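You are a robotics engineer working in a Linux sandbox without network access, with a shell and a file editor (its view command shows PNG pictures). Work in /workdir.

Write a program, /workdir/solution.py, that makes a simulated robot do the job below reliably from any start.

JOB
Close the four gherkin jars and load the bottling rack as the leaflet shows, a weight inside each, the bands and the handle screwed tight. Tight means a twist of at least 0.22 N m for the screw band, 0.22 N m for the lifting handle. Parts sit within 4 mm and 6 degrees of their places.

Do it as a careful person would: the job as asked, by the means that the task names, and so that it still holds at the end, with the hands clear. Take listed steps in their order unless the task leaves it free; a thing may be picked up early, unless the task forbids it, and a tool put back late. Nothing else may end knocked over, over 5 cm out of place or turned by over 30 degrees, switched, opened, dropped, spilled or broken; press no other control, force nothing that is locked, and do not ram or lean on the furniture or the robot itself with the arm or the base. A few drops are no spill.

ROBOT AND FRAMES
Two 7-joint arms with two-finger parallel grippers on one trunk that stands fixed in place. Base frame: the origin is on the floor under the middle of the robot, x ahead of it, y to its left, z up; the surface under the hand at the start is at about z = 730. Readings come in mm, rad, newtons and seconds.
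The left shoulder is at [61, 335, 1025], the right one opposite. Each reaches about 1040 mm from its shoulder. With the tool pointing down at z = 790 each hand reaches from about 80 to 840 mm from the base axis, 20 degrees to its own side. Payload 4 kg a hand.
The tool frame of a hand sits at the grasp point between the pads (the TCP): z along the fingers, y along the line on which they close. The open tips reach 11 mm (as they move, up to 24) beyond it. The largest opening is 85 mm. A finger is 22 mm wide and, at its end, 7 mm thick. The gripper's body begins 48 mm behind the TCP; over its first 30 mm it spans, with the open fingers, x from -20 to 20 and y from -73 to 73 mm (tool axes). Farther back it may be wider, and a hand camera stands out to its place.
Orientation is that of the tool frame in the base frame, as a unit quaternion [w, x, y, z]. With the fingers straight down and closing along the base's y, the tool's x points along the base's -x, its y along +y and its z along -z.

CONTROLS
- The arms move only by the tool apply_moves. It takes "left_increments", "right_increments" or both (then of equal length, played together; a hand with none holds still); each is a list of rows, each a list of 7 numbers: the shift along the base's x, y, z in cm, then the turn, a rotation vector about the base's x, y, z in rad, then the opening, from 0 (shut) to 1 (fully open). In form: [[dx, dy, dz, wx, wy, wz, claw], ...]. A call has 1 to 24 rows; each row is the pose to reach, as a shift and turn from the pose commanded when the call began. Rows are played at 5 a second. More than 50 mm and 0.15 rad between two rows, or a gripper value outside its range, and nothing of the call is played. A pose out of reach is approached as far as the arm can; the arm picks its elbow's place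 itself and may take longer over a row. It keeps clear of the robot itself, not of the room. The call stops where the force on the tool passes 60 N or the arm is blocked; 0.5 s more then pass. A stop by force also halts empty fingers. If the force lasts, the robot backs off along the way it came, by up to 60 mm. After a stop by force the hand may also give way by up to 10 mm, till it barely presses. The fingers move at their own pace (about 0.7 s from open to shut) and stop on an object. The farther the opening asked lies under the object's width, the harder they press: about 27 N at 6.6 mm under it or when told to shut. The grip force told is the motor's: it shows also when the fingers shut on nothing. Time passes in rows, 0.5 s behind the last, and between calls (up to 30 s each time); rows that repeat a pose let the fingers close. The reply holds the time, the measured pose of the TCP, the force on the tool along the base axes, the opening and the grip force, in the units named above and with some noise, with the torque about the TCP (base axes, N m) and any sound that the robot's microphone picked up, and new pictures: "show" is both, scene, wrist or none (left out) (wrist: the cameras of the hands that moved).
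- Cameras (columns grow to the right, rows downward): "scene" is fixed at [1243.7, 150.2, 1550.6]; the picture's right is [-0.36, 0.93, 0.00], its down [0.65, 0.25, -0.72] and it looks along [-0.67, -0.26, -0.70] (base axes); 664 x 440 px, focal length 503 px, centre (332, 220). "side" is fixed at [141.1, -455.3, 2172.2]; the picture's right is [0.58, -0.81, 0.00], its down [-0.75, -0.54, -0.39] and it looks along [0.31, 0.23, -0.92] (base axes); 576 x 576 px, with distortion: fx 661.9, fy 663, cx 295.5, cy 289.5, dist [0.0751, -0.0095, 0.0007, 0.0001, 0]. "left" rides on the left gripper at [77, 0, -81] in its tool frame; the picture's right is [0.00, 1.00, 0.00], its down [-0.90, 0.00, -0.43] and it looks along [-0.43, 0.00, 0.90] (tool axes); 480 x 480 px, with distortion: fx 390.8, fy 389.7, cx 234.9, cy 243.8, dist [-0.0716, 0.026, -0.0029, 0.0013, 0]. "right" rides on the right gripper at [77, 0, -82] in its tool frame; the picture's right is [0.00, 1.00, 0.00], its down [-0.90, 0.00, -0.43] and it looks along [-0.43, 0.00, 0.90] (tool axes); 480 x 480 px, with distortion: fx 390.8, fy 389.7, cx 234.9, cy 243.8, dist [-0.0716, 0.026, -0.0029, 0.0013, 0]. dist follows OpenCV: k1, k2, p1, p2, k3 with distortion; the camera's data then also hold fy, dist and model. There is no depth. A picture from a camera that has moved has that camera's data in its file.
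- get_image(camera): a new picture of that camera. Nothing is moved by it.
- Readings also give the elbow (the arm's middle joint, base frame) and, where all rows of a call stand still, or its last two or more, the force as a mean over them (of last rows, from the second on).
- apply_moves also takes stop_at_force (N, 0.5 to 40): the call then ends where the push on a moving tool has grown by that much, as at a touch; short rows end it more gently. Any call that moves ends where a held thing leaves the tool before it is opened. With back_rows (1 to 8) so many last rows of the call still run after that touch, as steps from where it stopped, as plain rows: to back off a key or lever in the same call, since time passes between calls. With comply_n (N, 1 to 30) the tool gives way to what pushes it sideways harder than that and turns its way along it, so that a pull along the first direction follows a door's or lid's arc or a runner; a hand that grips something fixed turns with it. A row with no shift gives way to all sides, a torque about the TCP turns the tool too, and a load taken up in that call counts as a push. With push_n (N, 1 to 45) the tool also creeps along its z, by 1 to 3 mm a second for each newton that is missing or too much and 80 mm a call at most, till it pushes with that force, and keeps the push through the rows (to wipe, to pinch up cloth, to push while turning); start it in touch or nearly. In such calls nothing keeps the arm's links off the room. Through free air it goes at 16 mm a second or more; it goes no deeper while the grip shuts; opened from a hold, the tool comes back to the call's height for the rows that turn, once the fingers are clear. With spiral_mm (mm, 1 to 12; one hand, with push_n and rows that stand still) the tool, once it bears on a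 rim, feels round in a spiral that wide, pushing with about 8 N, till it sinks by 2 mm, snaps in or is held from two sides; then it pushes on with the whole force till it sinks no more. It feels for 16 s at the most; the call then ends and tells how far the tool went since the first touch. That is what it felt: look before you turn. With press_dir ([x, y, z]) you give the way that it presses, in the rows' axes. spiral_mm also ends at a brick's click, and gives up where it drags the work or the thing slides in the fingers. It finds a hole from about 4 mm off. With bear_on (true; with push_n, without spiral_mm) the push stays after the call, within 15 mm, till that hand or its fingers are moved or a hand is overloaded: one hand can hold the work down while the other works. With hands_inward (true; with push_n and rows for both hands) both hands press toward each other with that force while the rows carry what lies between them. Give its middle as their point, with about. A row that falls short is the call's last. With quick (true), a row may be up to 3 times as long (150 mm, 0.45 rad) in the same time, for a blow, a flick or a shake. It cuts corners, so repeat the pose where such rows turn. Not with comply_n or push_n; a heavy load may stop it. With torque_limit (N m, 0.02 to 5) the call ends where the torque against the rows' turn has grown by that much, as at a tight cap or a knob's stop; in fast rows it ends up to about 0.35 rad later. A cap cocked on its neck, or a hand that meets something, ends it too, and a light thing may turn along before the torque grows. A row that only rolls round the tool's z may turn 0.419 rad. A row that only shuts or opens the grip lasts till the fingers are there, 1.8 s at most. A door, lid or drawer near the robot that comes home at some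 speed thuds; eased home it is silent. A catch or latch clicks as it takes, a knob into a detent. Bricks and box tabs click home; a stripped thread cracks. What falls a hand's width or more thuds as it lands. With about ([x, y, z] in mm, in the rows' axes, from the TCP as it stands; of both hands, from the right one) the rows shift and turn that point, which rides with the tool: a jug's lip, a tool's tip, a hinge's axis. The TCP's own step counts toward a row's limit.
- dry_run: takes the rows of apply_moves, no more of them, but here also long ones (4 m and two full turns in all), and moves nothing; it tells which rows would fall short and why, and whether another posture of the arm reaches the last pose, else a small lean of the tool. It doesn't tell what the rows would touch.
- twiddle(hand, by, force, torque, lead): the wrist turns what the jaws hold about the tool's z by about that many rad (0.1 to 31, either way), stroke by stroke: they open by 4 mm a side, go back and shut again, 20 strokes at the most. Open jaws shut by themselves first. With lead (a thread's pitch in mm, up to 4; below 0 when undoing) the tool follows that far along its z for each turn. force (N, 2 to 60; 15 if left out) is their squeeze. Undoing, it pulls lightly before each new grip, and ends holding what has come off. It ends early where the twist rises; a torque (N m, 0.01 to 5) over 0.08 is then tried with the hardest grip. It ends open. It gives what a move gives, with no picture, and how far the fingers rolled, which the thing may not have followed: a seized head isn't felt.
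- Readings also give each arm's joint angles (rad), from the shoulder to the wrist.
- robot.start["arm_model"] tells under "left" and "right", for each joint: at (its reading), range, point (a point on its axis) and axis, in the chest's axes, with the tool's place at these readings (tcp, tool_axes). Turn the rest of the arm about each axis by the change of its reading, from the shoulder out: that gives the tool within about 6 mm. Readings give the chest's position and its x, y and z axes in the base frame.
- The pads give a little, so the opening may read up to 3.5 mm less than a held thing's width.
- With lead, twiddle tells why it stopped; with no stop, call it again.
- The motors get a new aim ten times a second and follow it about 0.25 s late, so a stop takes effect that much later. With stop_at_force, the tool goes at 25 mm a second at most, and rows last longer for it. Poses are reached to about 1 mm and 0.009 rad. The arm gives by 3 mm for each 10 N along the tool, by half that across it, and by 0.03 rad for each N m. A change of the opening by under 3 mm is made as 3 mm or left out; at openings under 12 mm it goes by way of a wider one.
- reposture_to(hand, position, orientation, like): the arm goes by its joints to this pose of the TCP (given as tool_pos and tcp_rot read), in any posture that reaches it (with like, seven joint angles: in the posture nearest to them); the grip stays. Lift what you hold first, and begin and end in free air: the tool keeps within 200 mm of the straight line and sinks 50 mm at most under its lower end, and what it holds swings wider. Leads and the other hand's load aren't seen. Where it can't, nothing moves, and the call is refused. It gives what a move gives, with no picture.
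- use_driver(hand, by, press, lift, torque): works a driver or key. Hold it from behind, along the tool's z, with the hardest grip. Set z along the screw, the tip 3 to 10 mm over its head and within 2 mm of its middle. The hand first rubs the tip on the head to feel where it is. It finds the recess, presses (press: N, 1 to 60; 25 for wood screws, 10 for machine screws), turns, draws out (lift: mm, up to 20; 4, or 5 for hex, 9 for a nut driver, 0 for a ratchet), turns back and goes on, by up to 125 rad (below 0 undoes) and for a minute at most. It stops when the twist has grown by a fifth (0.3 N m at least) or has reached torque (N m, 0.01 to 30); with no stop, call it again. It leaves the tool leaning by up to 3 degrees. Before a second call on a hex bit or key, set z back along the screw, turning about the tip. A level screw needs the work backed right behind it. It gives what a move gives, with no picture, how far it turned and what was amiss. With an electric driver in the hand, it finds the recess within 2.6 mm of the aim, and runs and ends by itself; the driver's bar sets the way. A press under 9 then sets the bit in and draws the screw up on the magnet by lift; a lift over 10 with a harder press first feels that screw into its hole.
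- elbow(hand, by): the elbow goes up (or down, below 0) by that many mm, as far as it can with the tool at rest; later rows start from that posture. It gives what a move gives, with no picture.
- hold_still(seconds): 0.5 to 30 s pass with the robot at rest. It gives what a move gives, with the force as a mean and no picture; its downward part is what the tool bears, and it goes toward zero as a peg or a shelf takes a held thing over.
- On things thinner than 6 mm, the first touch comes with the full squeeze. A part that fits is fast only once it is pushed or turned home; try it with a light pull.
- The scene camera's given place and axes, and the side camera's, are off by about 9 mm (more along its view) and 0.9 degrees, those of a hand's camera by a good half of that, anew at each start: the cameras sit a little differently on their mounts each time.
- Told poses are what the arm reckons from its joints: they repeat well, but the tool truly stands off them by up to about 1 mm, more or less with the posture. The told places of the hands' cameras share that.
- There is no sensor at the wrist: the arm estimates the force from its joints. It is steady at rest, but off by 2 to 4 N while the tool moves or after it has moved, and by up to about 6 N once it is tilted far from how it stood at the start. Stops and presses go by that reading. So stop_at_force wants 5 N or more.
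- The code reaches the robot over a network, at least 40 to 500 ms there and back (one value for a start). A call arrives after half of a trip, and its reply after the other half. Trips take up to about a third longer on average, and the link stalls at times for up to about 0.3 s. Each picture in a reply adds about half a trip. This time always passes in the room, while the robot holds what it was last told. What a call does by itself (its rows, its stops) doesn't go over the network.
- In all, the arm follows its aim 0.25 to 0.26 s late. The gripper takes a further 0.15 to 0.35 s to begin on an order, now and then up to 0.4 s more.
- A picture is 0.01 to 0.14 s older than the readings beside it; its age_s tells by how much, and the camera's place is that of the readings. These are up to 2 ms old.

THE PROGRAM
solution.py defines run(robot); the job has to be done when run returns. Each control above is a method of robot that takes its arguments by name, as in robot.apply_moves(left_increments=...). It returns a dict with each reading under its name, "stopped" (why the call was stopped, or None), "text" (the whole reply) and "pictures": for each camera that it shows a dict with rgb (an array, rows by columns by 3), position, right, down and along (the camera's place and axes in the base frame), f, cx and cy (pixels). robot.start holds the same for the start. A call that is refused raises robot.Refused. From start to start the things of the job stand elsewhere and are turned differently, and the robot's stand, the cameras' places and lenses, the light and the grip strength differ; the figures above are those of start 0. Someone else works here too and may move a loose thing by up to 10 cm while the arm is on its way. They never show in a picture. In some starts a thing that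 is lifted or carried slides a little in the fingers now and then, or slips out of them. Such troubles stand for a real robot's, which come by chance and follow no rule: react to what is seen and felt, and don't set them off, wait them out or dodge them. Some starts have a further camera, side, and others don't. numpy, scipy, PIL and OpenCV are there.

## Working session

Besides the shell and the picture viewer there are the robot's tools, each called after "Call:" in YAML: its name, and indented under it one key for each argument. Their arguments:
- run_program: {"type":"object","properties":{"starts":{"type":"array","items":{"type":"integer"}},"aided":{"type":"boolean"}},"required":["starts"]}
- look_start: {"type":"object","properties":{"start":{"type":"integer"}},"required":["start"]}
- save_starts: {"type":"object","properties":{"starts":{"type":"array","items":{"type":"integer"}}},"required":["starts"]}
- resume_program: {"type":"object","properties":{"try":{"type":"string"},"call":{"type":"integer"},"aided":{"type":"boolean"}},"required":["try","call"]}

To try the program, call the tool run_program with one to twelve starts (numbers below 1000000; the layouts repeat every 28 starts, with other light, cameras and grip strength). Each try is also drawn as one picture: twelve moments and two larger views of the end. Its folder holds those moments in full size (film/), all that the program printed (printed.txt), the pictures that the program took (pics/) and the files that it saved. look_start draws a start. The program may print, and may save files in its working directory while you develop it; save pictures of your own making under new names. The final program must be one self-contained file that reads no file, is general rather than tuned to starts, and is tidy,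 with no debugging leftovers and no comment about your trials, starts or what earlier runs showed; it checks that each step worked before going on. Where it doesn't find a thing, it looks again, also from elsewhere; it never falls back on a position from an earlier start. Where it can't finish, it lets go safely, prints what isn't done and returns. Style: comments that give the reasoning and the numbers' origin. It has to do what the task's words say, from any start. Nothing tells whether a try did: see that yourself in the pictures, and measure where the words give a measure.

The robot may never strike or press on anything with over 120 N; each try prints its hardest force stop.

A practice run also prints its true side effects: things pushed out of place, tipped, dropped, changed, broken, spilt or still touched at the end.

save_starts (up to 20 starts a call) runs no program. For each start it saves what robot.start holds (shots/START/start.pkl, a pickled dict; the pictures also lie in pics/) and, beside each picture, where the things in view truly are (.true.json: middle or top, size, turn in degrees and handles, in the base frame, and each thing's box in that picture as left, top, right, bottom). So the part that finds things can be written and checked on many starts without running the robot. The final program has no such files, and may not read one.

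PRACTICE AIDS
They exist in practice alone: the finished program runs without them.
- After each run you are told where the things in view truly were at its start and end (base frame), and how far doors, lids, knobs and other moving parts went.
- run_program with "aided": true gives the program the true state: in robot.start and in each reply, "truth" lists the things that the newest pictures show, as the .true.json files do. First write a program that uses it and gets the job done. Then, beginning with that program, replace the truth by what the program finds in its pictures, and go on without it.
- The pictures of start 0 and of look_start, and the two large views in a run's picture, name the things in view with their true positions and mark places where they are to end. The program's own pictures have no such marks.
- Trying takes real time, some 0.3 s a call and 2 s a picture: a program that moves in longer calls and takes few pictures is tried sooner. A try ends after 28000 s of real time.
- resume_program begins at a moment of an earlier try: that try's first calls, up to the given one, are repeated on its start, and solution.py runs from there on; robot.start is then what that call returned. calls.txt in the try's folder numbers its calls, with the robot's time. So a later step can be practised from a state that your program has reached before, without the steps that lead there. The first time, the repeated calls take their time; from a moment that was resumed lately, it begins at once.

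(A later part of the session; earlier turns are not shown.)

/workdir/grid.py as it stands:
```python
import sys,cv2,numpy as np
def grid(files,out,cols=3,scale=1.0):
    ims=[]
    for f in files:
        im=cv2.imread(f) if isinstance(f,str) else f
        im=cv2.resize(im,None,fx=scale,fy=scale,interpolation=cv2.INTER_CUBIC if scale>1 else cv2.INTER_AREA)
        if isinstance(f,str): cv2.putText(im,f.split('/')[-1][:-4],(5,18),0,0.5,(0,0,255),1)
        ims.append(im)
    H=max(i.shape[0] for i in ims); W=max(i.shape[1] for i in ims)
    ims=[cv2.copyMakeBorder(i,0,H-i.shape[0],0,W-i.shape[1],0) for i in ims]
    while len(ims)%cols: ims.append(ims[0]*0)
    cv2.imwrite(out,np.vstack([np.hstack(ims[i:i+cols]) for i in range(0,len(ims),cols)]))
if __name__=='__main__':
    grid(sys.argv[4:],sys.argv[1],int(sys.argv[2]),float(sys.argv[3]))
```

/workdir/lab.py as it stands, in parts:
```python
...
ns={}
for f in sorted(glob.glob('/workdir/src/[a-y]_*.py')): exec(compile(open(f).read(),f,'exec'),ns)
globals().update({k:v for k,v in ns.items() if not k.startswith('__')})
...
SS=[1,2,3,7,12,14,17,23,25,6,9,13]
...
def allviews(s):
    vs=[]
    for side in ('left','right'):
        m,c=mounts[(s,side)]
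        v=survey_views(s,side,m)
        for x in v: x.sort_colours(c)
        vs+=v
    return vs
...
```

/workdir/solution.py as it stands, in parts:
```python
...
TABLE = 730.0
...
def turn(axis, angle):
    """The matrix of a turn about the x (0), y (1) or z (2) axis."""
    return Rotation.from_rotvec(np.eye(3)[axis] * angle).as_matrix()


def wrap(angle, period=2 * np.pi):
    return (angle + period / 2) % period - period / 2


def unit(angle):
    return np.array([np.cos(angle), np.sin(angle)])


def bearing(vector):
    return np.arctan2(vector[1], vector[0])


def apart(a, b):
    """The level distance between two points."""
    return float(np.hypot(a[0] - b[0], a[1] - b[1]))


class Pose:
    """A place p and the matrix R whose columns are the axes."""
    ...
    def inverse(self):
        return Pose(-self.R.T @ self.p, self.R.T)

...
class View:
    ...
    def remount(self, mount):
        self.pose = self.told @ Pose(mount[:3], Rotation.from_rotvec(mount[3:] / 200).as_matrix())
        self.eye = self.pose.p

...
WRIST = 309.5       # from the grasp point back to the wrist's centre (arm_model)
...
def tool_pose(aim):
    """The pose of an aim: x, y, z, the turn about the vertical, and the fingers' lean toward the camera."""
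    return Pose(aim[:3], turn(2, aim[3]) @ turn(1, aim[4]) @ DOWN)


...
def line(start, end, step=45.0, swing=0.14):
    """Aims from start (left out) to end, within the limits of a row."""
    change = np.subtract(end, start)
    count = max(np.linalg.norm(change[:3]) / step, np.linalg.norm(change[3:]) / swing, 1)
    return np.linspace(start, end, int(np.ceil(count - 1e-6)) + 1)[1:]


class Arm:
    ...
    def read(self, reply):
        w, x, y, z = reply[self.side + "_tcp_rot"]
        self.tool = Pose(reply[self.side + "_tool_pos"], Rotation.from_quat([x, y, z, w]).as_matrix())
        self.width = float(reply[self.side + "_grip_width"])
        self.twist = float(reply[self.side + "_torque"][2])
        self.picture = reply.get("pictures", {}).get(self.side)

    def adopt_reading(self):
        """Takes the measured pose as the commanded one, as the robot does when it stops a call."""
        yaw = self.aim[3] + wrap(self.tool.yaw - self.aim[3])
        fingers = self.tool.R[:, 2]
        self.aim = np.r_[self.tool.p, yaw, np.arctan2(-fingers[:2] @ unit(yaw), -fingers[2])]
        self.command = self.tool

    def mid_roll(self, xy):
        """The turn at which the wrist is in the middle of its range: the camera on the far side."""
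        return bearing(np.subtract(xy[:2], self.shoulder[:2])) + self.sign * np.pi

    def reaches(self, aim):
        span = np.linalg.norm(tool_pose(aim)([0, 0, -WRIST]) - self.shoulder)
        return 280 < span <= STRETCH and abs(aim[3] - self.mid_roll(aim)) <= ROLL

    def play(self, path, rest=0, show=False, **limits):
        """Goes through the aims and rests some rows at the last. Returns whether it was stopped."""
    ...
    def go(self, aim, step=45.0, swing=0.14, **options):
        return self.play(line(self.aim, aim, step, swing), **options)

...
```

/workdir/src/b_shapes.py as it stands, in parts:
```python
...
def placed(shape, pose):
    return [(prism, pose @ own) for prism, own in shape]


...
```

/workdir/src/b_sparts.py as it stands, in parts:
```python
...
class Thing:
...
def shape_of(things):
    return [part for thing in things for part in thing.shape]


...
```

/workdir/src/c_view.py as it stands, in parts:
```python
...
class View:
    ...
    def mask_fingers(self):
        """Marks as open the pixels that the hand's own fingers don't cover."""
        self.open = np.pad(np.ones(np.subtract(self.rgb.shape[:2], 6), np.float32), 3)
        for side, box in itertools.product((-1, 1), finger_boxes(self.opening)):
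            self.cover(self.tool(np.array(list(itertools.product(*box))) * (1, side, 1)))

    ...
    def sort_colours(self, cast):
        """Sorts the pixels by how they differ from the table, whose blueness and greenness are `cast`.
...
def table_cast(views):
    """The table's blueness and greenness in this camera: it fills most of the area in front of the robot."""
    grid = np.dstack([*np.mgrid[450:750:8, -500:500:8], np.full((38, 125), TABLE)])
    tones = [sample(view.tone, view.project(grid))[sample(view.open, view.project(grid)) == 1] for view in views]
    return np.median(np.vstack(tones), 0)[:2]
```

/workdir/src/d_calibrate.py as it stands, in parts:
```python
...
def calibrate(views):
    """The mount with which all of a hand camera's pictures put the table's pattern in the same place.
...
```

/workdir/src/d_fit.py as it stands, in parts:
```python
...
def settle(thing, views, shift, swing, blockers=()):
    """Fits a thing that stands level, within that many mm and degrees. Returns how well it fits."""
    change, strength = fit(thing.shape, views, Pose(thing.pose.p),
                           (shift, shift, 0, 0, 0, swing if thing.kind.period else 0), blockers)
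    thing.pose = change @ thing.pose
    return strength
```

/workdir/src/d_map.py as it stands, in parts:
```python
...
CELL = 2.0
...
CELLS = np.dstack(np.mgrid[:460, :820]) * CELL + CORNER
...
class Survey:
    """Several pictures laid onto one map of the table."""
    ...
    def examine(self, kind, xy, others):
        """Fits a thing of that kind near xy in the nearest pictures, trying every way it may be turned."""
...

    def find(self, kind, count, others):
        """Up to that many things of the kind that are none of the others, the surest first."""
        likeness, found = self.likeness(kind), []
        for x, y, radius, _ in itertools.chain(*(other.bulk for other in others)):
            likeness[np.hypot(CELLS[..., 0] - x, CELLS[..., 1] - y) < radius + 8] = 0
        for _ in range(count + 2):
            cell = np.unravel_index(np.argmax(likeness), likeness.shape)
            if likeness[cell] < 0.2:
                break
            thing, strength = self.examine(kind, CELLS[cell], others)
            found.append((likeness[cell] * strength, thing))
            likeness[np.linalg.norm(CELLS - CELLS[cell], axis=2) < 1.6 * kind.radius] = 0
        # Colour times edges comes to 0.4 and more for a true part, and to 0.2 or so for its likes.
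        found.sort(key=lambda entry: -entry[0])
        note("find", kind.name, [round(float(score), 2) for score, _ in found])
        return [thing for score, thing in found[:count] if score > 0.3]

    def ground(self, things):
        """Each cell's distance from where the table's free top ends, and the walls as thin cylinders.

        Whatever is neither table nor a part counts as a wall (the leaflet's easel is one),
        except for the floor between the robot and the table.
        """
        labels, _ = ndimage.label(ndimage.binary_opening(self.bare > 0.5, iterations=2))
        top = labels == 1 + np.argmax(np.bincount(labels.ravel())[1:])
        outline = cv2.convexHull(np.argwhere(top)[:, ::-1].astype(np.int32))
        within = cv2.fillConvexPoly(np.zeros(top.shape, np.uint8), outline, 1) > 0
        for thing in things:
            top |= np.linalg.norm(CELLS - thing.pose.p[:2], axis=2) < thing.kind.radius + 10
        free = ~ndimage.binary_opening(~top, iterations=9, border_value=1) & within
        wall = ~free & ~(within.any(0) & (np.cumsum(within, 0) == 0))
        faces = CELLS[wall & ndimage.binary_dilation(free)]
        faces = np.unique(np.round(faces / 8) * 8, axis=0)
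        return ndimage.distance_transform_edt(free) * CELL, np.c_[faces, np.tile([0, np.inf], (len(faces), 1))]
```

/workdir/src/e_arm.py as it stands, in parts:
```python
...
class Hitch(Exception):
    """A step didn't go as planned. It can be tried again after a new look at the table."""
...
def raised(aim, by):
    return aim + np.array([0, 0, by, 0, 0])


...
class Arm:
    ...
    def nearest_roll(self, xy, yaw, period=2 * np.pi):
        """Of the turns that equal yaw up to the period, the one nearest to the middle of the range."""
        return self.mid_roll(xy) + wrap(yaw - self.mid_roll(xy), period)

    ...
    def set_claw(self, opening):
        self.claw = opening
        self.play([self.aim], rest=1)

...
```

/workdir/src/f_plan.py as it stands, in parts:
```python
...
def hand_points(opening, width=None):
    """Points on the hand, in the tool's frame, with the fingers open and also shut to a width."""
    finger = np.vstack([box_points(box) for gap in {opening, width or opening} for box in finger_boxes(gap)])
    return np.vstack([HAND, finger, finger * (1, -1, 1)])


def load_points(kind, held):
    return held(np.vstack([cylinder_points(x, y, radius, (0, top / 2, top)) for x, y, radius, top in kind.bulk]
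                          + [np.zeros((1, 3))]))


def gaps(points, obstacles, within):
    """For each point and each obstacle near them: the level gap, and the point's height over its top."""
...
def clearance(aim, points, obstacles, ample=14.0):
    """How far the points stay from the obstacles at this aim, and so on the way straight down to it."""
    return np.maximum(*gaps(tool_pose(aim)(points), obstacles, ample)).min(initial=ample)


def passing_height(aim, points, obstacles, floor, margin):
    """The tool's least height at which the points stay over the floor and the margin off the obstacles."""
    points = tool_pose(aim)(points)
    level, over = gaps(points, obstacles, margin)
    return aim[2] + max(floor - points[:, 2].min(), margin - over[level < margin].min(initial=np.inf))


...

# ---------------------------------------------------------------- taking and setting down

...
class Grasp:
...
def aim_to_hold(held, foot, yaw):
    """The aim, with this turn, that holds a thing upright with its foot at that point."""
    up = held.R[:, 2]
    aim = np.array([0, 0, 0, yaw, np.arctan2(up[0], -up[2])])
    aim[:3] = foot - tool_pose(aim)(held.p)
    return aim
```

```bash
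cd /workdir; python3 - <<'EOF'
s=open('/workdir/src/f_plan.py').read()
i=s.index("def passing_height"); j=s.index("# ---------------------------------------------------------------- taking and")
s=s[:i]+'''def passing_height(aim, points, obstacles, floor, margin=18.0):
    """The tool's least height at which the points stay over the floor and the margin off the obstacles."""
    points = tool_pose(aim)(points)
    level, over = gaps(points, obstacles, margin)
    return aim[2] + max(floor - points[:, 2].min(), margin - over[level < margin].min(initial=np.inf))


def lay_path(start, via, end, points, obstacles, floor):
    """Aims through the via that pass over the obstacles no higher than need be; None if a wall is in the way."""
    walls = np.isinf(obstacles[:, 3])
    path = np.vstack([start, line(start, via, 28), line(via, end, 28)])
    least = min(4, *(clearance(aim, points, obstacles[walls]) for aim in (start, end)))
    if any(clearance(aim, points, obstacles[walls]) < least for aim in path):
        return None
    heights = ndimage.maximum_filter1d([passing_height(aim, points, obstacles[~walls], floor) for aim in path], 3)
    heights[[0, -1]] = np.maximum(heights[[0, -1]], (start[2], end[2]))
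    # One rise and one fall, each of 30 mm a row at the most.
    heights = np.minimum(np.maximum.accumulate(heights), np.maximum.accumulate(heights[::-1])[::-1])
    order = np.arange(len(path))
    path[:, 2] = (heights - 30 * np.abs(order - order[:, None])).max(1)
    return path


def route(arm, start, end, points, obstacles, floor):
    """Aims that lead up, across and down to the end; None if there is no way.

    Detours to either side are weighed too, since a load is safer near the table.
    Close to a wall the hand may have to do its turning early or late.
    """
    for share in (0.5, 1, 0):
        options = []
        for aside in (0, 90, -90, 180, -180):
            via = np.r_[(start + end)[:3] / 2, (start + share * (end - start))[3:]]
            via[:2] += aside * unit(bearing(end - start) + QUARTER)
            path = lay_path(start, via, end, points, obstacles, floor)
            if path is not None and all(arm.reaches(aim, slack=14) for aim in path[2:]):
                options.append((path[:, 2].mean() + abs(aside) / 8, path))
        if options:
            corners = np.vstack([start, min(options, key=lambda option: option[0])[1], end])
            return np.vstack([line(a, b) for a, b in zip(corners, corners[1:])])
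    return None


'''+s[j:]
open('/workdir/src/f_plan.py','w').write(s)
s=open('/workdir/src/d_map.py').read()
i=s.index("    def find("); j=s.index("    def ground(")
s=s[:i]+'''    def candidates(self, kind, count, others):
        """The likeliest places of the kind apart from the others, each with its score."""
        likeness = self.likeness(kind)
        for x, y, radius, _ in itertools.chain(*(other.bulk for other in others)):
            likeness[np.hypot(CELLS[..., 0] - x, CELLS[..., 1] - y) < radius + 8] = 0
        for _ in range(count):
            cell = np.unravel_index(np.argmax(likeness), likeness.shape)
            if likeness[cell] < 0.3:
                return
            thing, strength = self.examine(kind, CELLS[cell], others)
            yield likeness[cell] * strength, thing
            likeness[np.linalg.norm(CELLS - CELLS[cell], axis=2) < 1.6 * kind.radius] = 0

    def find(self, kinds, count, others):
        """Up to that many things of these kinds, the surest first."""
        found = [entry for kind in kinds for entry in self.candidates(kind, count + 2, others)]
        found.sort(key=lambda entry: -entry[0])
        note("find", kinds[0].name, [round(float(score), 2) for score, _ in found])
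        # Colour times edges comes to 0.4 or more for a true part, and to about 0.2 for its likes.
        return [thing for score, thing in found[:count] if score > 0.3]

'''+s[j:]
open('/workdir/src/d_map.py','w').write(s)
EOF
cat > src/g_scene.py <<'EOF'


# ---------------------------------------------------------------- what is known of the table

# Where the left camera looks from (the right one mirrors it): x, y, z, roll and lean. The high
# pictures cover the table; the low ones, rolled against each other, pin the camera's mount down.
HIGH_VIEWS = [(500, 110, 1090, -1.0, 0.445), (725, 130, 1070, 0.3, 0.55),
              (725, 440, 1070, 0.0, 0.55), (490, 430, 1090, 0.6, 0.445)]
LOW_VIEWS = [(520, 310, 905, 1.5, 0.0), (500, 280, 905, 0.0, 0.3), (540, 250, 905, -1.5, 0.2)]
PARKED = (400, 440, 1020, 0.0, 0.0)
LEANS = np.radians([0, 12, 24, 35, 45, 53, 60, 66])


def mirrored(arm, x, y, z, roll, lean):
    return np.array([x, arm.sign * y, z, arm.mid_roll((x, arm.sign * y)) + arm.sign * roll, lean])


class Scene:
    """The rack, the things in it and the loose things, and what the arms can do among them."""

    def __init__(self, arms):
        self.arms = arms
        self.rack, self.loose = None, []
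        self.loaded = {}            # by kind and place in the rack
        self.doubted = None         # one of these that a picture failed to confirm
        self.room = self.walls = None
        self.dice, self.setbacks = np.random.default_rng(0), 0

    @property
    def assembly(self):
        return [self.rack, *self.loaded.values()]

    def move_assembly(self, change):
        for thing in self.assembly:
            thing.pose = change @ thing.pose

    def open_places(self, seat):
        return [place for place in seat.places if (seat.kind, place) not in self.loaded]

    def take_stock(self, views):
        """Finds the rack and the loose things anew. Returns whether none is missing."""
        survey = Survey(views)
        racks = survey.find([RACK], 1, [])
        if not racks:
            raise Hitch("the rack isn't seen")
        self.rack = self.rack or racks[0]
        # The rack looks the same after a quarter turn; its load goes with the least turn.
        yaw = self.rack.pose.yaw + wrap(racks[0].pose.yaw - self.rack.pose.yaw, QUARTER)
        self.move_assembly(Pose.level(racks[0].pose.p, yaw) @ self.rack.pose.inverse())
        self.loose, complete = [], True
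        # Plain colours come first: the holes of bands and the shadows of jars are as dark as the handle.
        for seat in sorted(SEATS, key=lambda seat: [BAND, LID, WEIGHT, JAR, RING, HANDLE].index(seat.kind)):
            doubted = self.doubted is not None and self.doubted[0] is seat.kind
            count = len(self.open_places(seat))
            kinds = [LYING_HANDLE, HANDLE] if seat.kind is HANDLE else [seat.kind]
            found = survey.find(kinds, count + doubted, [self.rack, *self.loose]) if count + doubted else []
            if len(found) > count:
                del self.loaded[self.doubted]
            self.loose += found
            complete &= len(found) >= count
        self.doubted = None
        self.room, self.walls = survey.ground([self.rack, *self.loose])
        return complete

    def others(self, thing):
        return [other for other in self.assembly + self.loose if other is not thing]

    def obstacles(self, arm, without=None):
        """All that the arm has to keep off, with the other hand at its parking place."""
        parked = [PARKED[0], -arm.sign * PARKED[1], 105, np.inf]
        return np.vstack([self.walls, parked, *(thing.bulk for thing in self.others(without))])

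    def route(self, arm, start, end, points, without, floor):
        return route(arm, start, end, points, self.obstacles(arm, without), floor)

    def grasps(self, thing, grip, lean, turns=None, instead_of=None):
        """The ways in which either hand can take the thing at this lean without touching another."""
        points = hand_points(grip.opening, grip.width)
        for arm in self.arms:
            obstacles = self.obstacles(arm, instead_of or thing)
            for turn_by in turns or grip.flats or np.radians(np.arange(0, 360, 12)):
                grasp = Grasp(arm, thing, grip, arm.nearest_roll(thing.pose.p, thing.pose.yaw + turn_by), lean)
                if not (arm.reaches(grasp.aim) and arm.reaches(grasp.look)):
                    continue
                room = clearance(grasp.aim, points, obstacles)
                if room > 4:
                    # Room counts most, then little turning and a short way. After a setback
                    # chance has a say too, so that the same try isn't simply made again.
                    grasp.merit = (room - 2 * abs(grasp.yaw - arm.mid_roll(thing.pose.p))
                                   - apart(thing.pose.p, arm.shoulder) / 100 + self.dice.uniform(0, 3 * self.setbacks))
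                    yield grasp

    def can_take(self, moved, thing):
        """Whether a hand could take the thing from straight above if it stood like `moved`."""
        return any(self.grasps(moved, moved.kind.grip, 0, instead_of=thing))

    def free_spot(self, arm, start, thing, kind, held, opening, accept):
        """The aim that sets a held thing down close by, with room around it, where `accept` agrees."""
        cells, room = CELLS[::10, ::10].reshape(-1, 2), self.room[::10, ::10].ravel() + 5
        obstacles = self.obstacles(arm, thing)
        for x, y, radius, _ in obstacles[np.isfinite(obstacles[:, 3])]:
            room = np.minimum(room, np.hypot(cells[:, 0] - x, cells[:, 1] - y) - radius)
        room = room - kind.radius
        cost = np.linalg.norm(cells - start[:2], axis=1) + 8 * np.maximum(45 - room, 0)
        span = np.min([np.linalg.norm(cells - each.shoulder[:2], axis=1) for each in self.arms], 0)
        usable = np.flatnonzero((room > 20) & (span < 670))
        hand = hand_points(opening)
        for cell in cells[usable[np.argsort(cost[usable])]]:
            for turn_by in sorted(np.radians(np.arange(-180, 180, 30)), key=abs):
                aim = aim_to_hold(held, np.r_[cell, TABLE], arm.nearest_roll(cell, start[3] + turn_by))
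                if (arm.reaches(aim, slack=-10) and clearance(aim, hand, obstacles) > 10
                        and accept(Thing(kind, tool_pose(aim) @ held))
                        and self.route(arm, start, raised(aim, 15), np.vstack([hand, load_points(kind, held)]),
                                       thing, TABLE + 15) is not None):
                    return aim
        return None

    def plan_shift(self, things, accept):
        """A grasp on one of the things, leaning no more than need be, and the aim that sets it down."""
        for lean in LEANS:
            grasps = []
            for thing in things:
                kind = thing.kind
                grips = [kind.far_grip or kind.grip] if lean else {kind.grip, kind.far_grip or kind.grip}
                grasps += [grasp for grip in grips for grasp in self.grasps(thing, grip, lean)]
            for grasp in sorted(grasps, key=lambda grasp: -grasp.merit)[:2]:
                thing = grasp.thing
                aim = self.free_spot(grasp.arm, grasp.aim, thing, thing.kind, grasp.held, grasp.grip.opening,
                                     lambda moved: accept(moved, thing))
                if aim is not None:
                    return grasp, aim
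        return None

    def in_lane(self, thing, goal, margin):
        """Whether the thing is within the margin of the ground that the rack sweeps on its way to the goal."""
        corners = self.rack.pose([[x, y, 0] for x in (-90, 90) for y in (-90, 90)])[:, :2]
        lane = cv2.convexHull(np.vstack([corners, corners + goal - self.rack.pose.p[:2]]).astype(np.float32))
        return -cv2.pointPolygonTest(lane, tuple(map(float, thing.pose.p[:2])), True) < thing.kind.radius + margin

    def span_to(self, xy):
        return max(apart(xy, arm.shoulder) for arm in self.arms)

    def place_for_rack(self):
        """A place where both hands can work on it from above, with the fewest things in the way."""
        half = 90 * np.abs(unit(self.rack.pose.yaw)).sum()
        cells = CELLS[::5, ::5][self.room[::5, ::5] > half + 12]
        cells = [cell for cell in cells if self.span_to(cell) < 612] or sorted(cells, key=self.span_to)[:1]
        return min(cells, key=lambda cell: apart(cell, self.rack.pose.p)
                   + 120 * sum(self.in_lane(thing, cell, 12) for thing in self.loose))
EOF
cat > src/h_job.py <<'EOF'


# ---------------------------------------------------------------- the job

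TOUCH = 8.0         # N; well over the 2 to 4 N by which the force reading strays
HOVER = 14.0        # a part waits this far over its rim for the last picture
SEEN = 0.36         # the least edge strength of a thing that is there; the bare table gives up to 0.25
UPEND = np.radians(50)      # the lean for taking the lying handle: 50 degrees one way, then 40 the other


class Job:
    def __init__(self, robot):
        self.arms = [Arm(robot, side) for side in ("left", "right")]
        self.scene = Scene(self.arms)
        self.busy = None            # the arm that isn't parked
        self.stale = True           # whether the table needs a new look
        self.rounds = 0             # of looking

    # ------------------------------------------------------------ looking and moving

    def look_round(self, arm):
        """Pictures of the arm's half of the table; each round takes them from other places."""
        self.hand_over_to(arm)
        vary = np.array([-30 * (self.rounds % 2), 35 * ((self.rounds + 1) % 3 - 1), 0, 0.4 * ((self.rounds + 1) % 3 - 1), 0])
        views, parked = [], mirrored(arm, *PARKED)
        self.park(arm)
        for pose in HIGH_VIEWS + LOW_VIEWS * (arm.cast is None):
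            if arm.go(mirrored(arm, *(pose + vary)), rest=2, show=True):
                raise Hitch("the arm was stopped while looking")
            views.append(arm.view())
        arm.go(parked)
        cast = table_cast(views) if arm.cast is None else arm.cast
        for view in views:
            view.sort_colours(cast)
        if arm.cast is None:
            mount, miss = calibrate(views)
            note("mount", arm.side, mount.round(2), round(miss, 2))
            if miss > 1:
                raise Hitch("the camera's pictures don't agree")
            arm.mount, arm.cast = mount, cast
            for view in views:
                view.remount(mount)
                view.mask_fingers()
                view.sort_colours(cast)
        return views

    def survey(self):
        """Looks over the whole table, and a second time if something is missing."""
        views = []
        for _ in range(2):
            views += [view for arm in self.arms for view in self.look_round(arm)]
            self.rounds += 1
            if self.scene.take_stock(views):
                break
        dump(self)
        self.stale = False

    def park(self, arm):
        arm.claw = 85.0
        if arm.aim[2] < PARKED[2] - 40 and self.scene.walls is not None:
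            self.travel(arm, mirrored(arm, *PARKED))
        elif apart(arm.aim, mirrored(arm, *PARKED)) > 5 or arm.aim[2] < PARKED[2] - 5:
            arm.go(raised(arm.aim, max(PARKED[2] - arm.aim[2], 0)))
            arm.go(mirrored(arm, *PARKED))

    def hand_over_to(self, arm):
        """One arm works at a time, while the other waits at its side."""
        for other in self.arms:
            if other is not arm and self.busy is not arm:
                self.park(other)
        self.busy = arm

    def travel(self, arm, end, show=False):
        """An empty hand stays over the height of a jar, wherever one may stand; a load stays low."""
        points, floor = hand_points(arm.claw or arm.width, arm.width), TABLE + 105
        if arm.load:
            points, floor = np.vstack([points, load_points(arm.load.kind, arm.held)]), TABLE + 15
        path = self.scene.route(arm, arm.aim, end, points, arm.load, floor)
        if path is None:
            raise Hitch("there is no free way for the hand")
        stopped = arm.play(path, rest=2 * show, show=show)
        self.check_hold(arm)
        if stopped or np.linalg.norm(arm.tool.p - end[:3]) > 8:
            raise Hitch("the hand didn't arrive")

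    @staticmethod
    def check_hold(arm):
        if arm.load and arm.width < arm.load.kind.grip.width * 0.8:
            name, arm.load = arm.load.kind.name, None
            raise Hitch(f"the {name} slipped out of the fingers")

    # ------------------------------------------------------------ taking and setting down

    def take(self, grasp):
        """Looks at the thing from close by, lowers the hand with care, and checks what it grips."""
        arm, thing, grip = grasp.arm, grasp.thing, grasp.grip
        self.hand_over_to(arm)
        arm.claw = grip.opening
        self.travel(arm, grasp.look, show=True)
        arm.adopt_reading()
        before = thing.pose
        neighbours = shape_of(other for other in self.scene.others(thing) if apart(other.pose.p, before.p) < 160)
        strength = settle(thing, [arm.view()], 9, np.degrees(8 / thing.kind.radius), neighbours)
        note("look", thing.kind.name, arm.side, round(strength, 2), thing.pose.p[:2].round(1), (thing.pose.p - before.p)[:2].round(1), round(np.degrees(wrap(thing.pose.yaw - before.yaw)), 1), "lean", round(np.degrees(grasp.lean)), "merit", round(grasp.merit, 1))
        if strength < SEEN:
            raise Hitch(f"the {thing.kind.name} is no longer where it was")
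        if grip.flats:
            grasp.yaw += wrap(thing.pose.yaw - before.yaw)
        if arm.play([*line(arm.aim, grasp.look), *line(grasp.look, grasp.aim, 15)], stop_at_force=TOUCH):
            raise Hitch(f"the fingers met something on the way to the {thing.kind.name}")
        arm.set_claw(0)
        if abs(arm.width - grip.width) > 3.5:
            raise Hitch(f"the fingers didn't get hold of the {thing.kind.name}")
        arm.load, arm.held = thing, arm.tool.inverse() @ thing.pose

    def release(self, arm, opening, rise):
        """Opens, rises straight up and returns a picture of what was let go."""
        arm.load = None
        arm.set_claw(opening)
        arm.adopt_reading()
        arm.go(raised(arm.aim, rise), step=20, rest=2, show=True)
        return arm.view()

    def set_down(self, arm, aim, opening):
        """Lowers the load, which is just over its spot, until it stands, and checks that it stays."""
        thing = arm.load
        arm.go(raised(aim, -2), step=6, stop_at_force=TOUCH - 1)
        self.check_hold(arm)
        standing = tool_pose(aim) @ arm.held
        thing.pose = Pose.level(standing.p, standing.yaw)
        view = self.release(arm, opening, thing.top - arm.aim[2] + 60)
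        strength = settle(thing, [view], 9, np.degrees(8 / thing.kind.radius))
        note("down", thing.kind.name, round(strength, 2), (thing.pose.p - standing.p)[:2].round(1), round(np.degrees(wrap(thing.pose.yaw - standing.yaw)), 1))
        if strength < SEEN:
            raise Hitch(f"the {thing.kind.name} didn't stay where it was set down")

    def shift(self, things, accept):
        """Moves one of the things to a free spot that `accept` agrees to, or else a neighbour that hems them in."""
        scene = self.scene
        plan = scene.plan_shift(things, accept)
        if plan is None:
            def distance(thing):
                return min(apart(thing.pose.p, other.pose.p) - thing.kind.radius for other in things)
            plan = scene.plan_shift([thing for thing in scene.loose if thing not in things and distance(thing) < 110],
                                    lambda moved, thing: distance(moved) > 130 and scene.can_take(moved, thing))
        if plan is None:
            raise Hitch(f"no way is found to fetch the {things[0].kind.name}")
        grasp, aim = plan
        self.take(grasp)
        aim = aim_to_hold(grasp.arm.held, tool_pose(aim)(grasp.held.p), aim[3])
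        self.travel(grasp.arm, raised(aim, 15))
        self.set_down(grasp.arm, aim, grasp.grip.opening)

    def bring_rack_nearer(self, goal):
        """Clears one thing out of the rack's lane or, once that is free, carries the rack by its post."""
        scene = self.scene
        in_way = [thing for thing in scene.loose if scene.in_lane(thing, goal, 12)]
        if in_way:
            return self.shift(in_way, lambda moved, thing: not scene.in_lane(moved, goal, 30) and scene.can_take(moved, thing))
        way = np.r_[goal - scene.rack.pose.p[:2], 0, 0, 0]
        grasps = ([grasp for grasp in scene.grasps(scene.rack, RACK.grip, lean)
                   if grasp.arm.reaches(grasp.aim + way) and grasp.arm.reaches(grasp.look + way)] for lean in LEANS)
        grasps = next(filter(None, grasps), None)
        if not grasps:
            raise Hitch("the rack is out of reach")
        grasp = max(grasps, key=lambda grasp: grasp.merit)
        arm = grasp.arm
        self.take(grasp)
        start, aim = scene.rack.pose, arm.aim + np.r_[goal - scene.rack.pose.p[:2], 0, 0, 0]
        # The outstretched arm gives about 15 mm under the rack's 14 N before it takes the weight.
        stopped = arm.go(raised(arm.aim, 18), step=5, rest=3) or arm.go(raised(aim, 12), step=14)
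        if stopped or arm.width < 10:
            arm.load = None
            raise Hitch("the rack couldn't be carried")
        arm.go(raised(aim, -3), step=4, stop_at_force=12)
        scene.move_assembly(Pose.level(goal, start.yaw) @ start.inverse())
        self.fit_assembly(self.release(arm, RACK.grip.opening, 110), 14, 14)

    def stand_handle_up(self, handle):
        """Takes the lying handle with the fingers leaning toward its boss, and leans them back by a quarter turn."""
        scene = self.scene

        def grasps(lying):
            return scene.grasps(lying, lying.kind.grip, UPEND, turns=[np.pi], instead_of=handle)

        for grasp in sorted(grasps(handle), key=lambda grasp: -grasp.merit):
            aim = scene.free_spot(grasp.arm, grasp.aim, handle, HANDLE, grasp.held @ ON_SIDE, grasp.grip.opening,
                                  lambda moved: scene.can_take(moved, handle))
            if aim is not None:
                break
        else:
            return self.shift([handle], lambda moved, _: any(grasp.merit > 5 for grasp in grasps(moved)))
        arm = grasp.arm
        self.take(grasp)
        handle.kind, arm.held = HANDLE, arm.held @ ON_SIDE
        self.travel(arm, raised(aim, 15))
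        self.set_down(arm, aim, grasp.grip.opening)

    # ------------------------------------------------------------ loading the rack

    def fit_assembly(self, view, shift, swing, blockers=()):
        scene = self.scene
        change, strength = fit(shape_of(scene.assembly), [view], Pose(scene.rack.pose.p),
                               (shift, shift, 0, 0, 0, swing), blockers)
        note("rack", round(strength, 2), (change(scene.rack.pose.p) - scene.rack.pose.p)[:2].round(2), round(np.degrees(change.yaw), 2))
        if strength < SEEN:
            raise Hitch("the rack isn't where it was")
        scene.move_assembly(change)

    def fit_load(self, arm, view):
        """Measures where the thing sits in the fingers, and leaves it out of the picture."""
        kind = arm.load.kind
        shape = placed(kind.shape, arm.tool @ arm.held)
        pinch = arm.tool @ Pose(arm.held([0, 0, kind.grip.height]))
        change, strength = fit(shape, [view], pinch, (4, 3, 0, 0, 0, 8 * (kind is RING)))
        # One picture tells little of height and tilt, so they are taken only if they fit plainly better.
        slid, better = fit(placed(shape, change), [view], change @ pinch, (7, 0, 7, 0, 12, 0))
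        note("load", kind.name, round(strength, 2), (pinch.inverse() @ change @ pinch).p.round(2), round(np.degrees(change.yaw), 1), "slid", round(better, 2), (pinch.inverse() @ change.inverse() @ slid @ change @ pinch).p.round(1), round(np.degrees(slid.lean), 1))
        if better > strength + 0.07:
            change, strength = slid @ change, better
        if strength < SEEN:
            raise Hitch(f"the {kind.name} has shifted in the fingers")
        arm.held = arm.tool.inverse() @ change @ arm.tool @ arm.held
        return placed(shape, change)

    def target(self, seat, place, height):
        jar = self.scene.loaded.get((JAR, place))
        return np.r_[(jar.pose.p if jar else self.scene.rack.pose([*place, 0]))[:2], TABLE + height]

    def square_turn(self, arm, yaw):
        """The turn near this one at which the load is parallel to the rack's sides."""
        if not arm.load.kind.period:
            return yaw
        load = tool_pose(aim_to_hold(arm.held, np.zeros(3), yaw)) @ arm.held
        return yaw + wrap(self.scene.rack.pose.yaw - load.yaw, QUARTER)

    def choose_turn(self, arm, seat, place):
        """The turn with room for the hand, and with the camera over the rack, where it sees most."""
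        scene, foot = self.scene, self.target(seat, place, seat.lowest)
        hand, inward = hand_points(seat.release), bearing(scene.rack.pose.p - foot)
        obstacles = scene.obstacles(arm, arm.load)
        obstacles = obstacles[np.linalg.norm(obstacles[:, :2] - foot[:2], axis=1) > 5]
        middle = arm.mid_roll(foot)

        def merit(yaw):
            aim = aim_to_hold(arm.held, foot, yaw)
            return (clearance(aim, hand, obstacles, ample=6) * 3 - 100 * (not arm.reaches(aim))
                    - 4 * np.cos(yaw - inward) * any(place) - abs(yaw - middle) - abs(yaw - arm.aim[3]))

        return max((self.square_turn(arm, middle + by) for by in np.linspace(-1.95, 1.95, 27)), key=merit)

    def insert(self, arm, seat, place):
        """Holds the part over its place, measures both in one picture, and lowers it in."""
        yaw = self.choose_turn(arm, seat, place)

        def aim(height):
            return aim_to_hold(arm.held, self.target(seat, place, height), yaw)

        self.travel(arm, aim(seat.entry + HOVER), show=True)
        for attempt in range(3):
            arm.adopt_reading()
            view = arm.view()
            self.fit_assembly(view, 5, 3, self.fit_load(arm, view))
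            yaw = self.square_turn(arm, yaw)
            # A part that is to touch down is sent 4 mm farther than it can go.
            bottom = aim(seat.lowest - 4 * (seat.kind is not WEIGHT))
            above = aim(seat.entry + 8)
            arm.play([*line(arm.aim, above), above, *line(above, bottom, 4)], stop_at_force=TOUCH)
            self.check_hold(arm)
            proud = (arm.tool @ arm.held).p[2] - TABLE - seat.lowest
            note("insert", seat.kind.name, place, "try", attempt, "proud", round(proud, 1))
            if proud < 2.5:
                return
            arm.go(aim(seat.entry + HOVER), step=10, rest=2, show=True)
        raise Hitch(f"the {seat.kind.name} doesn't go in")

    def screw(self, arm, seat, place):
        """Turns the part clockwise, stroke by stroke, until it takes well over the twist that is asked for."""
        if any(place):
            # At a band, the fingers have to keep 27 degrees off the post.
            middle, sweep = arm.nearest_roll(arm.aim, bearing(self.scene.rack.pose.p - arm.tool.p), np.pi), 1.1
        else:
            middle, sweep = arm.aim[3] + wrap(arm.mid_roll(arm.aim) - arm.aim[3], np.pi) * 0, QUARTER
        axis = arm.aim[:2].copy()
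        needed = 2 * np.pi * (seat.lowest - seat.final) / seat.lead
        turned, idle = 0.0, []

        def turn_by(angle, swing, **limits):
            end = np.r_[axis, arm.aim[2] + seat.lead * angle / (2 * np.pi), arm.aim[3] + angle, arm.aim[4]]
            return arm.go(end, swing=swing, **limits)

        def regrip(yaw):
            arm.set_claw(seat.release)
            arm.go(np.r_[axis, arm.aim[2], yaw, arm.aim[4]], swing=0.4)
            arm.set_claw(0)

        while turned < needed + 2 * np.pi:
            if arm.aim[3] < middle - sweep + 0.3:
                regrip(middle + sweep if any(place) else arm.aim[3] + np.pi)
            start = arm.aim[3]
            # The joints' own friction reads as up to 0.3 N m, so the limit has to lie above that.
            stopped = turn_by(middle - sweep - start, 0.1 if turned > needed - 4.5 else 0.2, torque_limit=0.45)
            turned += start - arm.aim[3]
            note("stroke", round(turned, 2), "of", round(needed, 2), stopped, arm.twist, arm.width, round(arm.tool.p[2], 1))
            if not stopped:
                idle.append(arm.twist)
                continue
            # At rest the reading is good to 0.15 N m; small steps build the twist up without stripping the thread.
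            twists = [0.0]
            while len(twists) < 10:
                turn_by(-0.025, 0.1)
                twists.append(arm.twist - np.median(idle or [0]))
                if twists[-1] > 0.6 or min(twists[-2:]) > 0.42:
                    note("tight", np.round(twists, 2), round(np.degrees(wrap(arm.tool.yaw - self.scene.rack.pose.yaw, QUARTER))))
                    if turned < needed * 0.6:
                        raise Hitch(f"the {seat.kind.name} jams on its thread")
                    if any(place):
                        # The jar has turned along to the end of its 8 degrees of play; this squares it again.
                        arm.go(arm.aim + [0, 0, 0, np.radians(9.5), 0], swing=0.05)
                    return
            note("not tight", np.round(twists, 2))
        raise Hitch(f"the {seat.kind.name} doesn't get tight")

    def load(self, grasp, seat):
        """Puts the grasp's thing into the open place farthest from it, so that later ones have a free way."""
        scene, arm, thing = self.scene, grasp.arm, grasp.thing
        place = max(scene.open_places(seat), key=lambda place: apart(self.target(seat, place, 0), thing.pose.p))
        self.take(grasp)
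        self.insert(arm, seat, place)
        thing.pose = Pose.level(self.target(seat, place, 0), scene.rack.pose.yaw, TABLE + seat.final)
        if seat.lead:
            arm.load = None
            self.screw(arm, seat, place)
            thing.pose = Pose.level(thing.pose.p, arm.tool.yaw, TABLE + seat.final)
        scene.loose.remove(thing)
        scene.loaded[seat.kind, place] = thing
        scene.doubted = seat.kind, place
        view = self.release(arm, seat.release, thing.top - arm.aim[2] + 65)
        self.fit_assembly(view, 3, 2)
        # A jar has 1.5 mm of play each way, and may shift as it is filled.
        stack = [other for (_, at), other in scene.loaded.items() if at == place]
        rest = shape_of(other for other in scene.assembly if other not in stack)
        change, _ = fit(shape_of(stack), [view], Pose(thing.pose.p), (2.5, 2.5, 0, 0, 0, 0), rest)
        for other in stack * any(place):
            other.pose = change @ other.pose
        _, strength = fit(thing.shape, [view], Pose(thing.pose.p), (1.5, 1.5, 0, 0, 0, 4 * bool(thing.kind.period)),
                          shape_of(other for other in scene.assembly if other is not thing))
        note("placed", thing.kind.name, round(strength, 2), change.p[:2].round(2), "in rack", scene.rack.pose.inverse()(thing.pose.p)[:2].round(1))
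        if strength < SEEN * 0.8:
            raise Hitch(f"the {thing.kind.name} isn't seen in its place")
        scene.doubted = None

    # ------------------------------------------------------------ the whole

    def advance(self, seat):
        """Makes one move toward filling the seat."""
        scene = self.scene
        # Beyond 635 mm from a shoulder, that hand can't come down straight onto the far pockets.
        if scene.span_to(scene.rack.pose.p) > 635:
            return self.bring_rack_nearer(scene.place_for_rack())
        things = [thing for thing in scene.loose if thing.kind.name == seat.kind.name]
        if not things:
            raise Hitch(f"no {seat.kind.name} is found")
        if things[0].kind is LYING_HANDLE:
            return self.stand_handle_up(things[0])
        grasps = [grasp for thing in things for grasp in scene.grasps(thing, thing.kind.grip, 0)]
        if not grasps:
            return self.shift(things, scene.can_take)
        self.load(max(grasps, key=lambda grasp: grasp.merit + 3 * (grasp.arm is self.busy)), seat)

    def withdraw(self):
        """After a hitch: sets down what is held, opens and lifts the hand clear."""
        arm, scene = self.busy, self.scene
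        if arm.load:
            opening = arm.load.kind.grip.opening
            aim = scene.free_spot(arm, arm.aim, arm.load, arm.load.kind, arm.held, opening, lambda moved: True)
            if aim is not None:
                try:
                    self.travel(arm, raised(aim, 15))
                    return self.set_down(arm, aim, opening)
                except Hitch as hitch:
                    print("While setting it down:", hitch)
        arm.load = None
        arm.set_claw(min(max(arm.claw, arm.width + 8), 85))
        arm.adopt_reading()
        arm.go(raised(arm.aim, max(TABLE + 200 - arm.aim[2], 0)), step=20)

    def work(self):
        """Returns the seats that are still open."""
        scene = self.scene
        for _ in range(100):
            try:
                if self.stale:
                    self.survey()
                seats = [seat for seat in SEATS if scene.open_places(seat)]
                if not seats:
                    break
                self.advance(seats[0])
                scene.setbacks = 0
            except Hitch as hitch:
                print("Hitch:", hitch)
                note("HITCH", hitch)
                self.withdraw()
                self.stale = True
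                scene.setbacks += 1
                if scene.setbacks > 3:
                    break
        self.park(self.busy)
        return [seat for seat in SEATS if scene.open_places(seat)]


def run(robot):
    job = Job(robot)
    left = job.work()
    if left:
        print("Not done:", ", ".join(f"{len(job.scene.open_places(seat))} x {seat.kind.name}" for seat in left))
    else:
        print("The rack is loaded, with the bands and the handle tight.")
EOF
cat > src/z_dev.py <<'EOF'


import pickle as _pickle, time as _time
_S = {"n": 0, "t": 0.0, "t0": _time.time(), "k": 0}
def note(*a):
    with open("notes.txt", "a") as f:
        print(_S["n"], f"{_S['t']:.0f}", *a, file=f)
def trace(arm, reply, path, limits):
    _S["n"] += 1; _S["t"] = reply["time_s"]
    s = arm.side
    with open("trace.txt", "a") as f:
        print(_S["n"], f"{_S['t']:.1f}", s, len(path), "aim", np.round(path[-1], 2).tolist(), "err", (arm.tool.p - path[-1][:3]).round(1).tolist(),
              "rot", round(float(np.degrees(Rotation.from_matrix(arm.tool.R @ tool_pose(path[-1]).R.T).magnitude())), 1), "w", arm.width, "F", reply[s + "_wrist_force"], "T", arm.twist,
              "q", reply[s + "_joint angles"], "elbow", reply[s + "_elbow"], limits or "", "STOP " + str(reply["stopped"])[:110] if reply["stopped"] else "",
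              [l[:120] for l in reply["text"].split("\n") if "sound" in l or "heard" in l or "short" in l], file=f)
def keep(arm, picture):
    with open("views.pkl", "ab") as f:
        _pickle.dump(dict(n=_S["n"], side=arm.side, pic={k: v for k, v in picture.items() if k != "rgb"}, jpg=cv2.imencode(".png", np.asarray(picture["rgb"]))[1].tobytes() if False else None, p=arm.tool.p, R=arm.tool.R, width=arm.width, mount=arm.mount, cast=arm.cast,
                          held=None if arm.load is None else (arm.load.kind.name, arm.held.p, arm.held.R), state=_state()), f)
_JOB = []
def _state():
    if not _JOB or _JOB[0].scene.rack is None: return None
    sc = _JOB[0].scene
    names = {id(v): k for k, v in globals().items() if isinstance(v, Kind)}
    f = lambda t: (names[id(t.kind)], t.pose.p, t.pose.R)
    return dict(assembly=[f(t) for t in sc.assembly], loose=[f(t) for t in sc.loose])
def dump(job):
    _JOB[:] = [job]
    _S["k"] += 1
    _pickle.dump(dict(_state(), room=job.scene.room.astype(np.float16), walls=job.scene.walls), open(f"scene{_S['k']}.pkl", "wb"))
    note("scene", [(t.kind.name, *t.pose.p[:2].round().astype(int).tolist()) for t in [job.scene.rack] + job.scene.loose], "cpu", round(_time.process_time()))
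EOF
cat > build.py <<'EOF'
"""build.py [final] -> solution.py"""
import glob,re,sys
final=len(sys.argv)>1
s=''.join(open(f).read() for f in sorted(glob.glob('/workdir/src/[a-y]_*.py')))
if final: s=re.sub(r'^ +(note|trace|keep|dump)\(.*\n','',s,flags=re.M)
else: s+=open('/workdir/src/z_dev.py').read()
compile(s,'solution.py','exec'); open('/workdir/solution.py','w').write(s); print(len(s.splitlines()),'lines')
EOF
python3 - <<'EOF'
s=open('/workdir/lab.py').read()
s=s.replace("ns={}\n","ns={'__name__':'builtins','note':lambda *a:None,'trace':lambda *a:None,'keep':lambda *a:None,'dump':lambda *a:None}\n")
open('/workdir/lab.py','w').write(s)
EOF
python3 build.py
```

```text
1434 lines
```

```bash
cd /workdir; mkdir -p scenes; cat > t/mkscenes.py <<'EOF'
from lab import *
names={id(v):k for k,v in ns.items() if isinstance(v,Kind)}
for s in SS[int(sys.argv[1])::2]:
    sc=Scene([]); ok=sc.take_stock(allviews(s))
    f=lambda t:(names[id(t.kind)],t.pose.p,t.pose.R)
    pickle.dump(dict(assembly=[f(sc.rack)],loose=[f(t) for t in sc.loose],room=sc.room.astype(np.float16),walls=sc.walls),open(f'scenes/{s}.pkl','wb'))
    print(s,ok,len(sc.loose),len(sc.walls))
EOF
cat > t/fake.py <<'EOF'
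from lab import *
import time,traceback
class Fake:
    def __init__(s,k):
        s.start=pickle.load(open(f'/workdir/shots/{k}/start.pkl','rb')); s.st=dict(s.start); s.st['pictures']={}; s.rows=0; s.calls=0; s.w=0
    def apply_moves(s,show=None,**kw):
        side='left' if 'left_increments' in kw else 'right'; rows=np.array(kw[side+'_increments']); s.rows+=len(rows); s.calls+=1
        d=np.diff(np.vstack([np.zeros(7),rows]),axis=0)
        assert len(rows)<=24 and np.linalg.norm(d[:,:3],axis=1).max()<=5.0,rows
        Rs=Rotation.from_rotvec(np.vstack([np.zeros(3),rows[:,3:6]])); assert (Rs[1:]*Rs[:-1].inv()).magnitude().max()<=0.15,rows
        r=rows[-1]; w,x,y,z=s.st[side+'_tcp_rot']
        q=(Rotation.from_rotvec(r[3:6])*Rotation.from_quat([x,y,z,w])).as_quat()
        s.st[side+'_tcp_rot']=[q[3],*q[:3]]; s.st[side+'_tool_pos']=np.array(s.st[side+'_tool_pos'])+10*r[:3]
        s.st[side+'_grip_width']=r[6]*85 or s.w
        return dict(s.st,stopped=None,text='')
ns['settle']=lambda *a,**k:1; ns['fit']=lambda *a,**k:(Pose(),1)
Arm.view=lambda s:None
def test(k,verbose=False,tweak=None):
    rb=Fake(k%28); job=Job(rb); log=[]
    d=pickle.load(open(f'/workdir/scenes/{k}.pkl','rb')); sc=job.scene
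    def survey():
        if sc.rack is None:
            for a in job.arms: job.hand_over_to(a); job.park(a)
            mk=lambda e:Thing(ns[e[0]],Pose(e[1],e[2]))
            sc.rack=mk(d['assembly'][0]); sc.loose=[mk(e) for e in d['loose']]; sc.room=d['room'].astype(float); sc.walls=d['walls']
            if tweak: tweak(sc)
        job.stale=False
    job.survey=survey; job.screw=lambda *a:None
    take=job.take
    def mytake(g):
        rb.w=g.grip.width; log.append(f"{g.thing.kind.name[0] if g.thing.kind is not RACK else 'RACK'}{g.arm.side[0].upper()}{np.degrees(g.lean):.0f}"); take(g)
    job.take=mytake
    sd=job.set_down
    def mysd(*a): log[-1]+='*'; sd(*a)
    job.set_down=mysd
    ns['note']=(lambda *a:print(*a)) if verbose else (lambda *a:None)
    t0=time.time(); p0=d['assembly'][0][1]
    try: left=job.work()
    except Exception: traceback.print_exc(); left='err'
    print(k,'LEFT' if left else 'ok',f'{time.time()-t0:.0f}s rows',rb.rows,'calls',rb.calls,p0[:2].round(),sc.rack.pose.p[:2].round(),' '.join(l for l in log if '*' in l or 'RACK' in l),flush=True)
    return job
if __name__=='__main__':
    for k in sys.argv[1:]: test(int(k))
EOF
(python3 t/mkscenes.py 0 & python3 t/mkscenes.py 1; wait) | tr '\n' ';'; python3 t/fake.py 1 2>&1 | tail -20
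```

```text
2 True 18 697;7 True 18 668;14 True 18 453;23 True 18 507;6 True 18 627;13 True 18 552;1 True 18 575;3 True 18 556;12 True 18 538;17 True 18 519;25 True 18 575;9 True 18 724;Hitch: there is no free way for the hand
Hitch: there is no free way for the hand
Hitch: there is no free way for the hand
Hitch: there is no free way for the hand
1 LEFT 2s rows 1081 calls 135 [800. -82.] [570.   0.] jL0* hL0* jR0* RACKR24 jL24* wL35* wL35*
```

```bash
cd /workdir; cat > t/t3.py <<'EOF'
sys_=__import__('sys'); sys_.path.insert(0,'t')
from fake import *
old=ns['route']
def r(arm,start,end,points,obstacles,floor):
    p=old(arm,start,end,points,obstacles,floor)
    if p is None and arm.load is not None and sys._getframe(2).f_code.co_name=='travel' or p is None and sys._getframe(2).f_code.co_name=='travel':
        via=(start+end)/2; path=ns['lay_path'](start,via,end,points,obstacles,floor)
        print('noroute',arm.side,start.round(2),end.round(2),arm.load and arm.load.kind.name, None if path is None else [(a.round(1).tolist(),round(np.linalg.norm(tool_pose(a)([0,0,-WRIST])-arm.shoulder))) for a in path if not arm.reaches(a,14)][:3])
    return p
ns['route']=r
for k in sys.argv[1:]: test(int(k))
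EOF
python3 t/t3.py 1 2>&1 | tail
```

```text
noroute left [ 400.    440.   1020.      3.44    0.  ] [480.93 224.72 808.61   2.93   0.  ] None None
Hitch: there is no free way for the hand
noroute left [ 400.    440.   1020.      3.44    0.  ] [480.93 224.72 808.61   2.72   0.  ] None None
Hitch: there is no free way for the hand
noroute left [ 400.    440.   1020.      3.44    0.  ] [480.93 224.72 808.61   2.93   0.  ] None None
Hitch: there is no free way for the hand
noroute left [ 400.    440.   1020.      3.44    0.  ] [480.93 224.72 808.61   3.14   0.  ] None None
Hitch: there is no free way for the hand
1 LEFT 3s rows 1081 calls 135 [800. -82.] [570.   0.] jL0* hL0* jR0* RACKR24 jL24* wL35* wL35*
```

```bash
cd /workdir; python3 - <<'EOF'
s=open('/workdir/src/d_map.py').read()
s=s.replace("(np.cumsum(within, 0) == 0))","(np.cumsum(within, 0) < 30 / CELL))")
open('/workdir/src/d_map.py','w').write(s)
EOF
(python3 t/mkscenes.py 0 & python3 t/mkscenes.py 1; wait) | tr '\n' ';'; echo; (python3 t/t3.py 1 2 3 7 12 14 > /tmp/o1 2>&1 & python3 t/t3.py 17 23 25 6 9 13 > /tmp/o2 2>&1; wait); cat /tmp/o1 /tmp/o2 | cut -c1-300
```

```text
2 True 18 550;7 True 18 489;14 True 18 411;23 True 18 411;6 True 18 440;13 True 18 371;1 True 18 427;3 True 18 456;12 True 18 428;17 True 18 416;25 True 18 386;9 True 18 611;
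1 ok 3s rows 1620 calls 191 [800. -82.] [570.   0.] jR0* jL0* hL0* RACKR24 jL24* wL35* hR50*
2 ok 3s rows 1613 calls 190 [660.  -1.] [560. -10.] bR0* RACKR12 wL35* lL35* bR24* hR0* hR50*
3 ok 3s rows 1757 calls 209 [ 670. -115.] [550. -30.] lR0* lR0* jL0* RACKR0 jR24* jL35* wL12* hR0* hR50*
7 ok 3s rows 1507 calls 182 [772.  89.] [550.  20.] jL0* wL0* RACKL12 jL24* lL12* hR50*
12 ok 3s rows 1600 calls 190 [ 661. -102.] [530. -50.] bR0* RACKR0 jL24* wR24* lR12* lL12* hR50*
14 ok 3s rows 1630 calls 197 [ 704. -103.] [570.  10.] lL0* lL0* lL0* RACKR0 jL24* jL45* bR12* hR50*
17 ok 3s rows 1710 calls 202 [819.  33.] [600.   0.] wL0* wR0* hR0* bL0* RACKL24 jL12* lL12* hL50*
23 ok 3s rows 1812 calls 218 [714.  -8.] [570.   0.] wR0* wR0* lL0* RACKR12 jL12* jL12* lL12* bL35* hR0* hR50*
Hitch: no way is found to fetch the handle
Hitch: no way is found to fetch the handle
Hitch: no way is found to fetch the handle
Hitch: no way is found to fetch the handle
25 LEFT 3s rows 1466 calls 182 [ 596. -165.] [ 490. -100.] wR0* RACKR0 jL12* jL12* jR24* bR35*
6 ok 2s rows 1499 calls 181 [630.   1.] [570.   0.] RACKL0 jL12* wL12* wL12* bL24* hR50*
Traceback (most recent call last):
  File "/workdir/t/fake.py", line 38, in test
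    try: left=job.work()
              ~~~~~~~~^^
  File "/workdir/src/h_job.py", line 408, in work
    self.park(self.busy)
    ~~~~~~~~~^^^^^^^^^^^
  File "/workdir/src/h_job.py", line 61, in park
    self.travel(arm, mirrored(arm, *PARKED))
    ~~~~~~~~~~~^^^^^^^^^^^^^^^^^^^^^^^^^^^^^
  File "/workdir/src/h_job.py", line 80, in travel
    raise Hitch("there is no free way for the hand")
Hitch: there is no free way for the hand
noroute right [ 400.   -440.   1020.     -3.44    0.  ] [611.93 -13.05 937.45  -2.59   0.  ] None None
Hitch: there is no free way for the hand
noroute right [ 400.   -440.   1020.     -3.44    0.  ] [ 7.6170e+02 -2.6530e+01  8.8922e+02 -2.7600e+00  4.2000e-01] None None
Hitch: there is no free way for the hand
noroute right [570.    -0.   955.    -3.12   0.  ] [ 400.   -440.   1020.     -3.44    0.  ] None None
9 LEFT 3s rows 1663 calls 203 [612. -13.] [570.   0.] jR0* jL0* RACKR0 RACKL0 jL12* jL24* lL12* hR0* hR50*
13 ok 3s rows 1620 calls 192 [ 553. -123.] [520. -60.] lR0* RACKR0 jL24* wL24* wL24* hR0* hR50*
```

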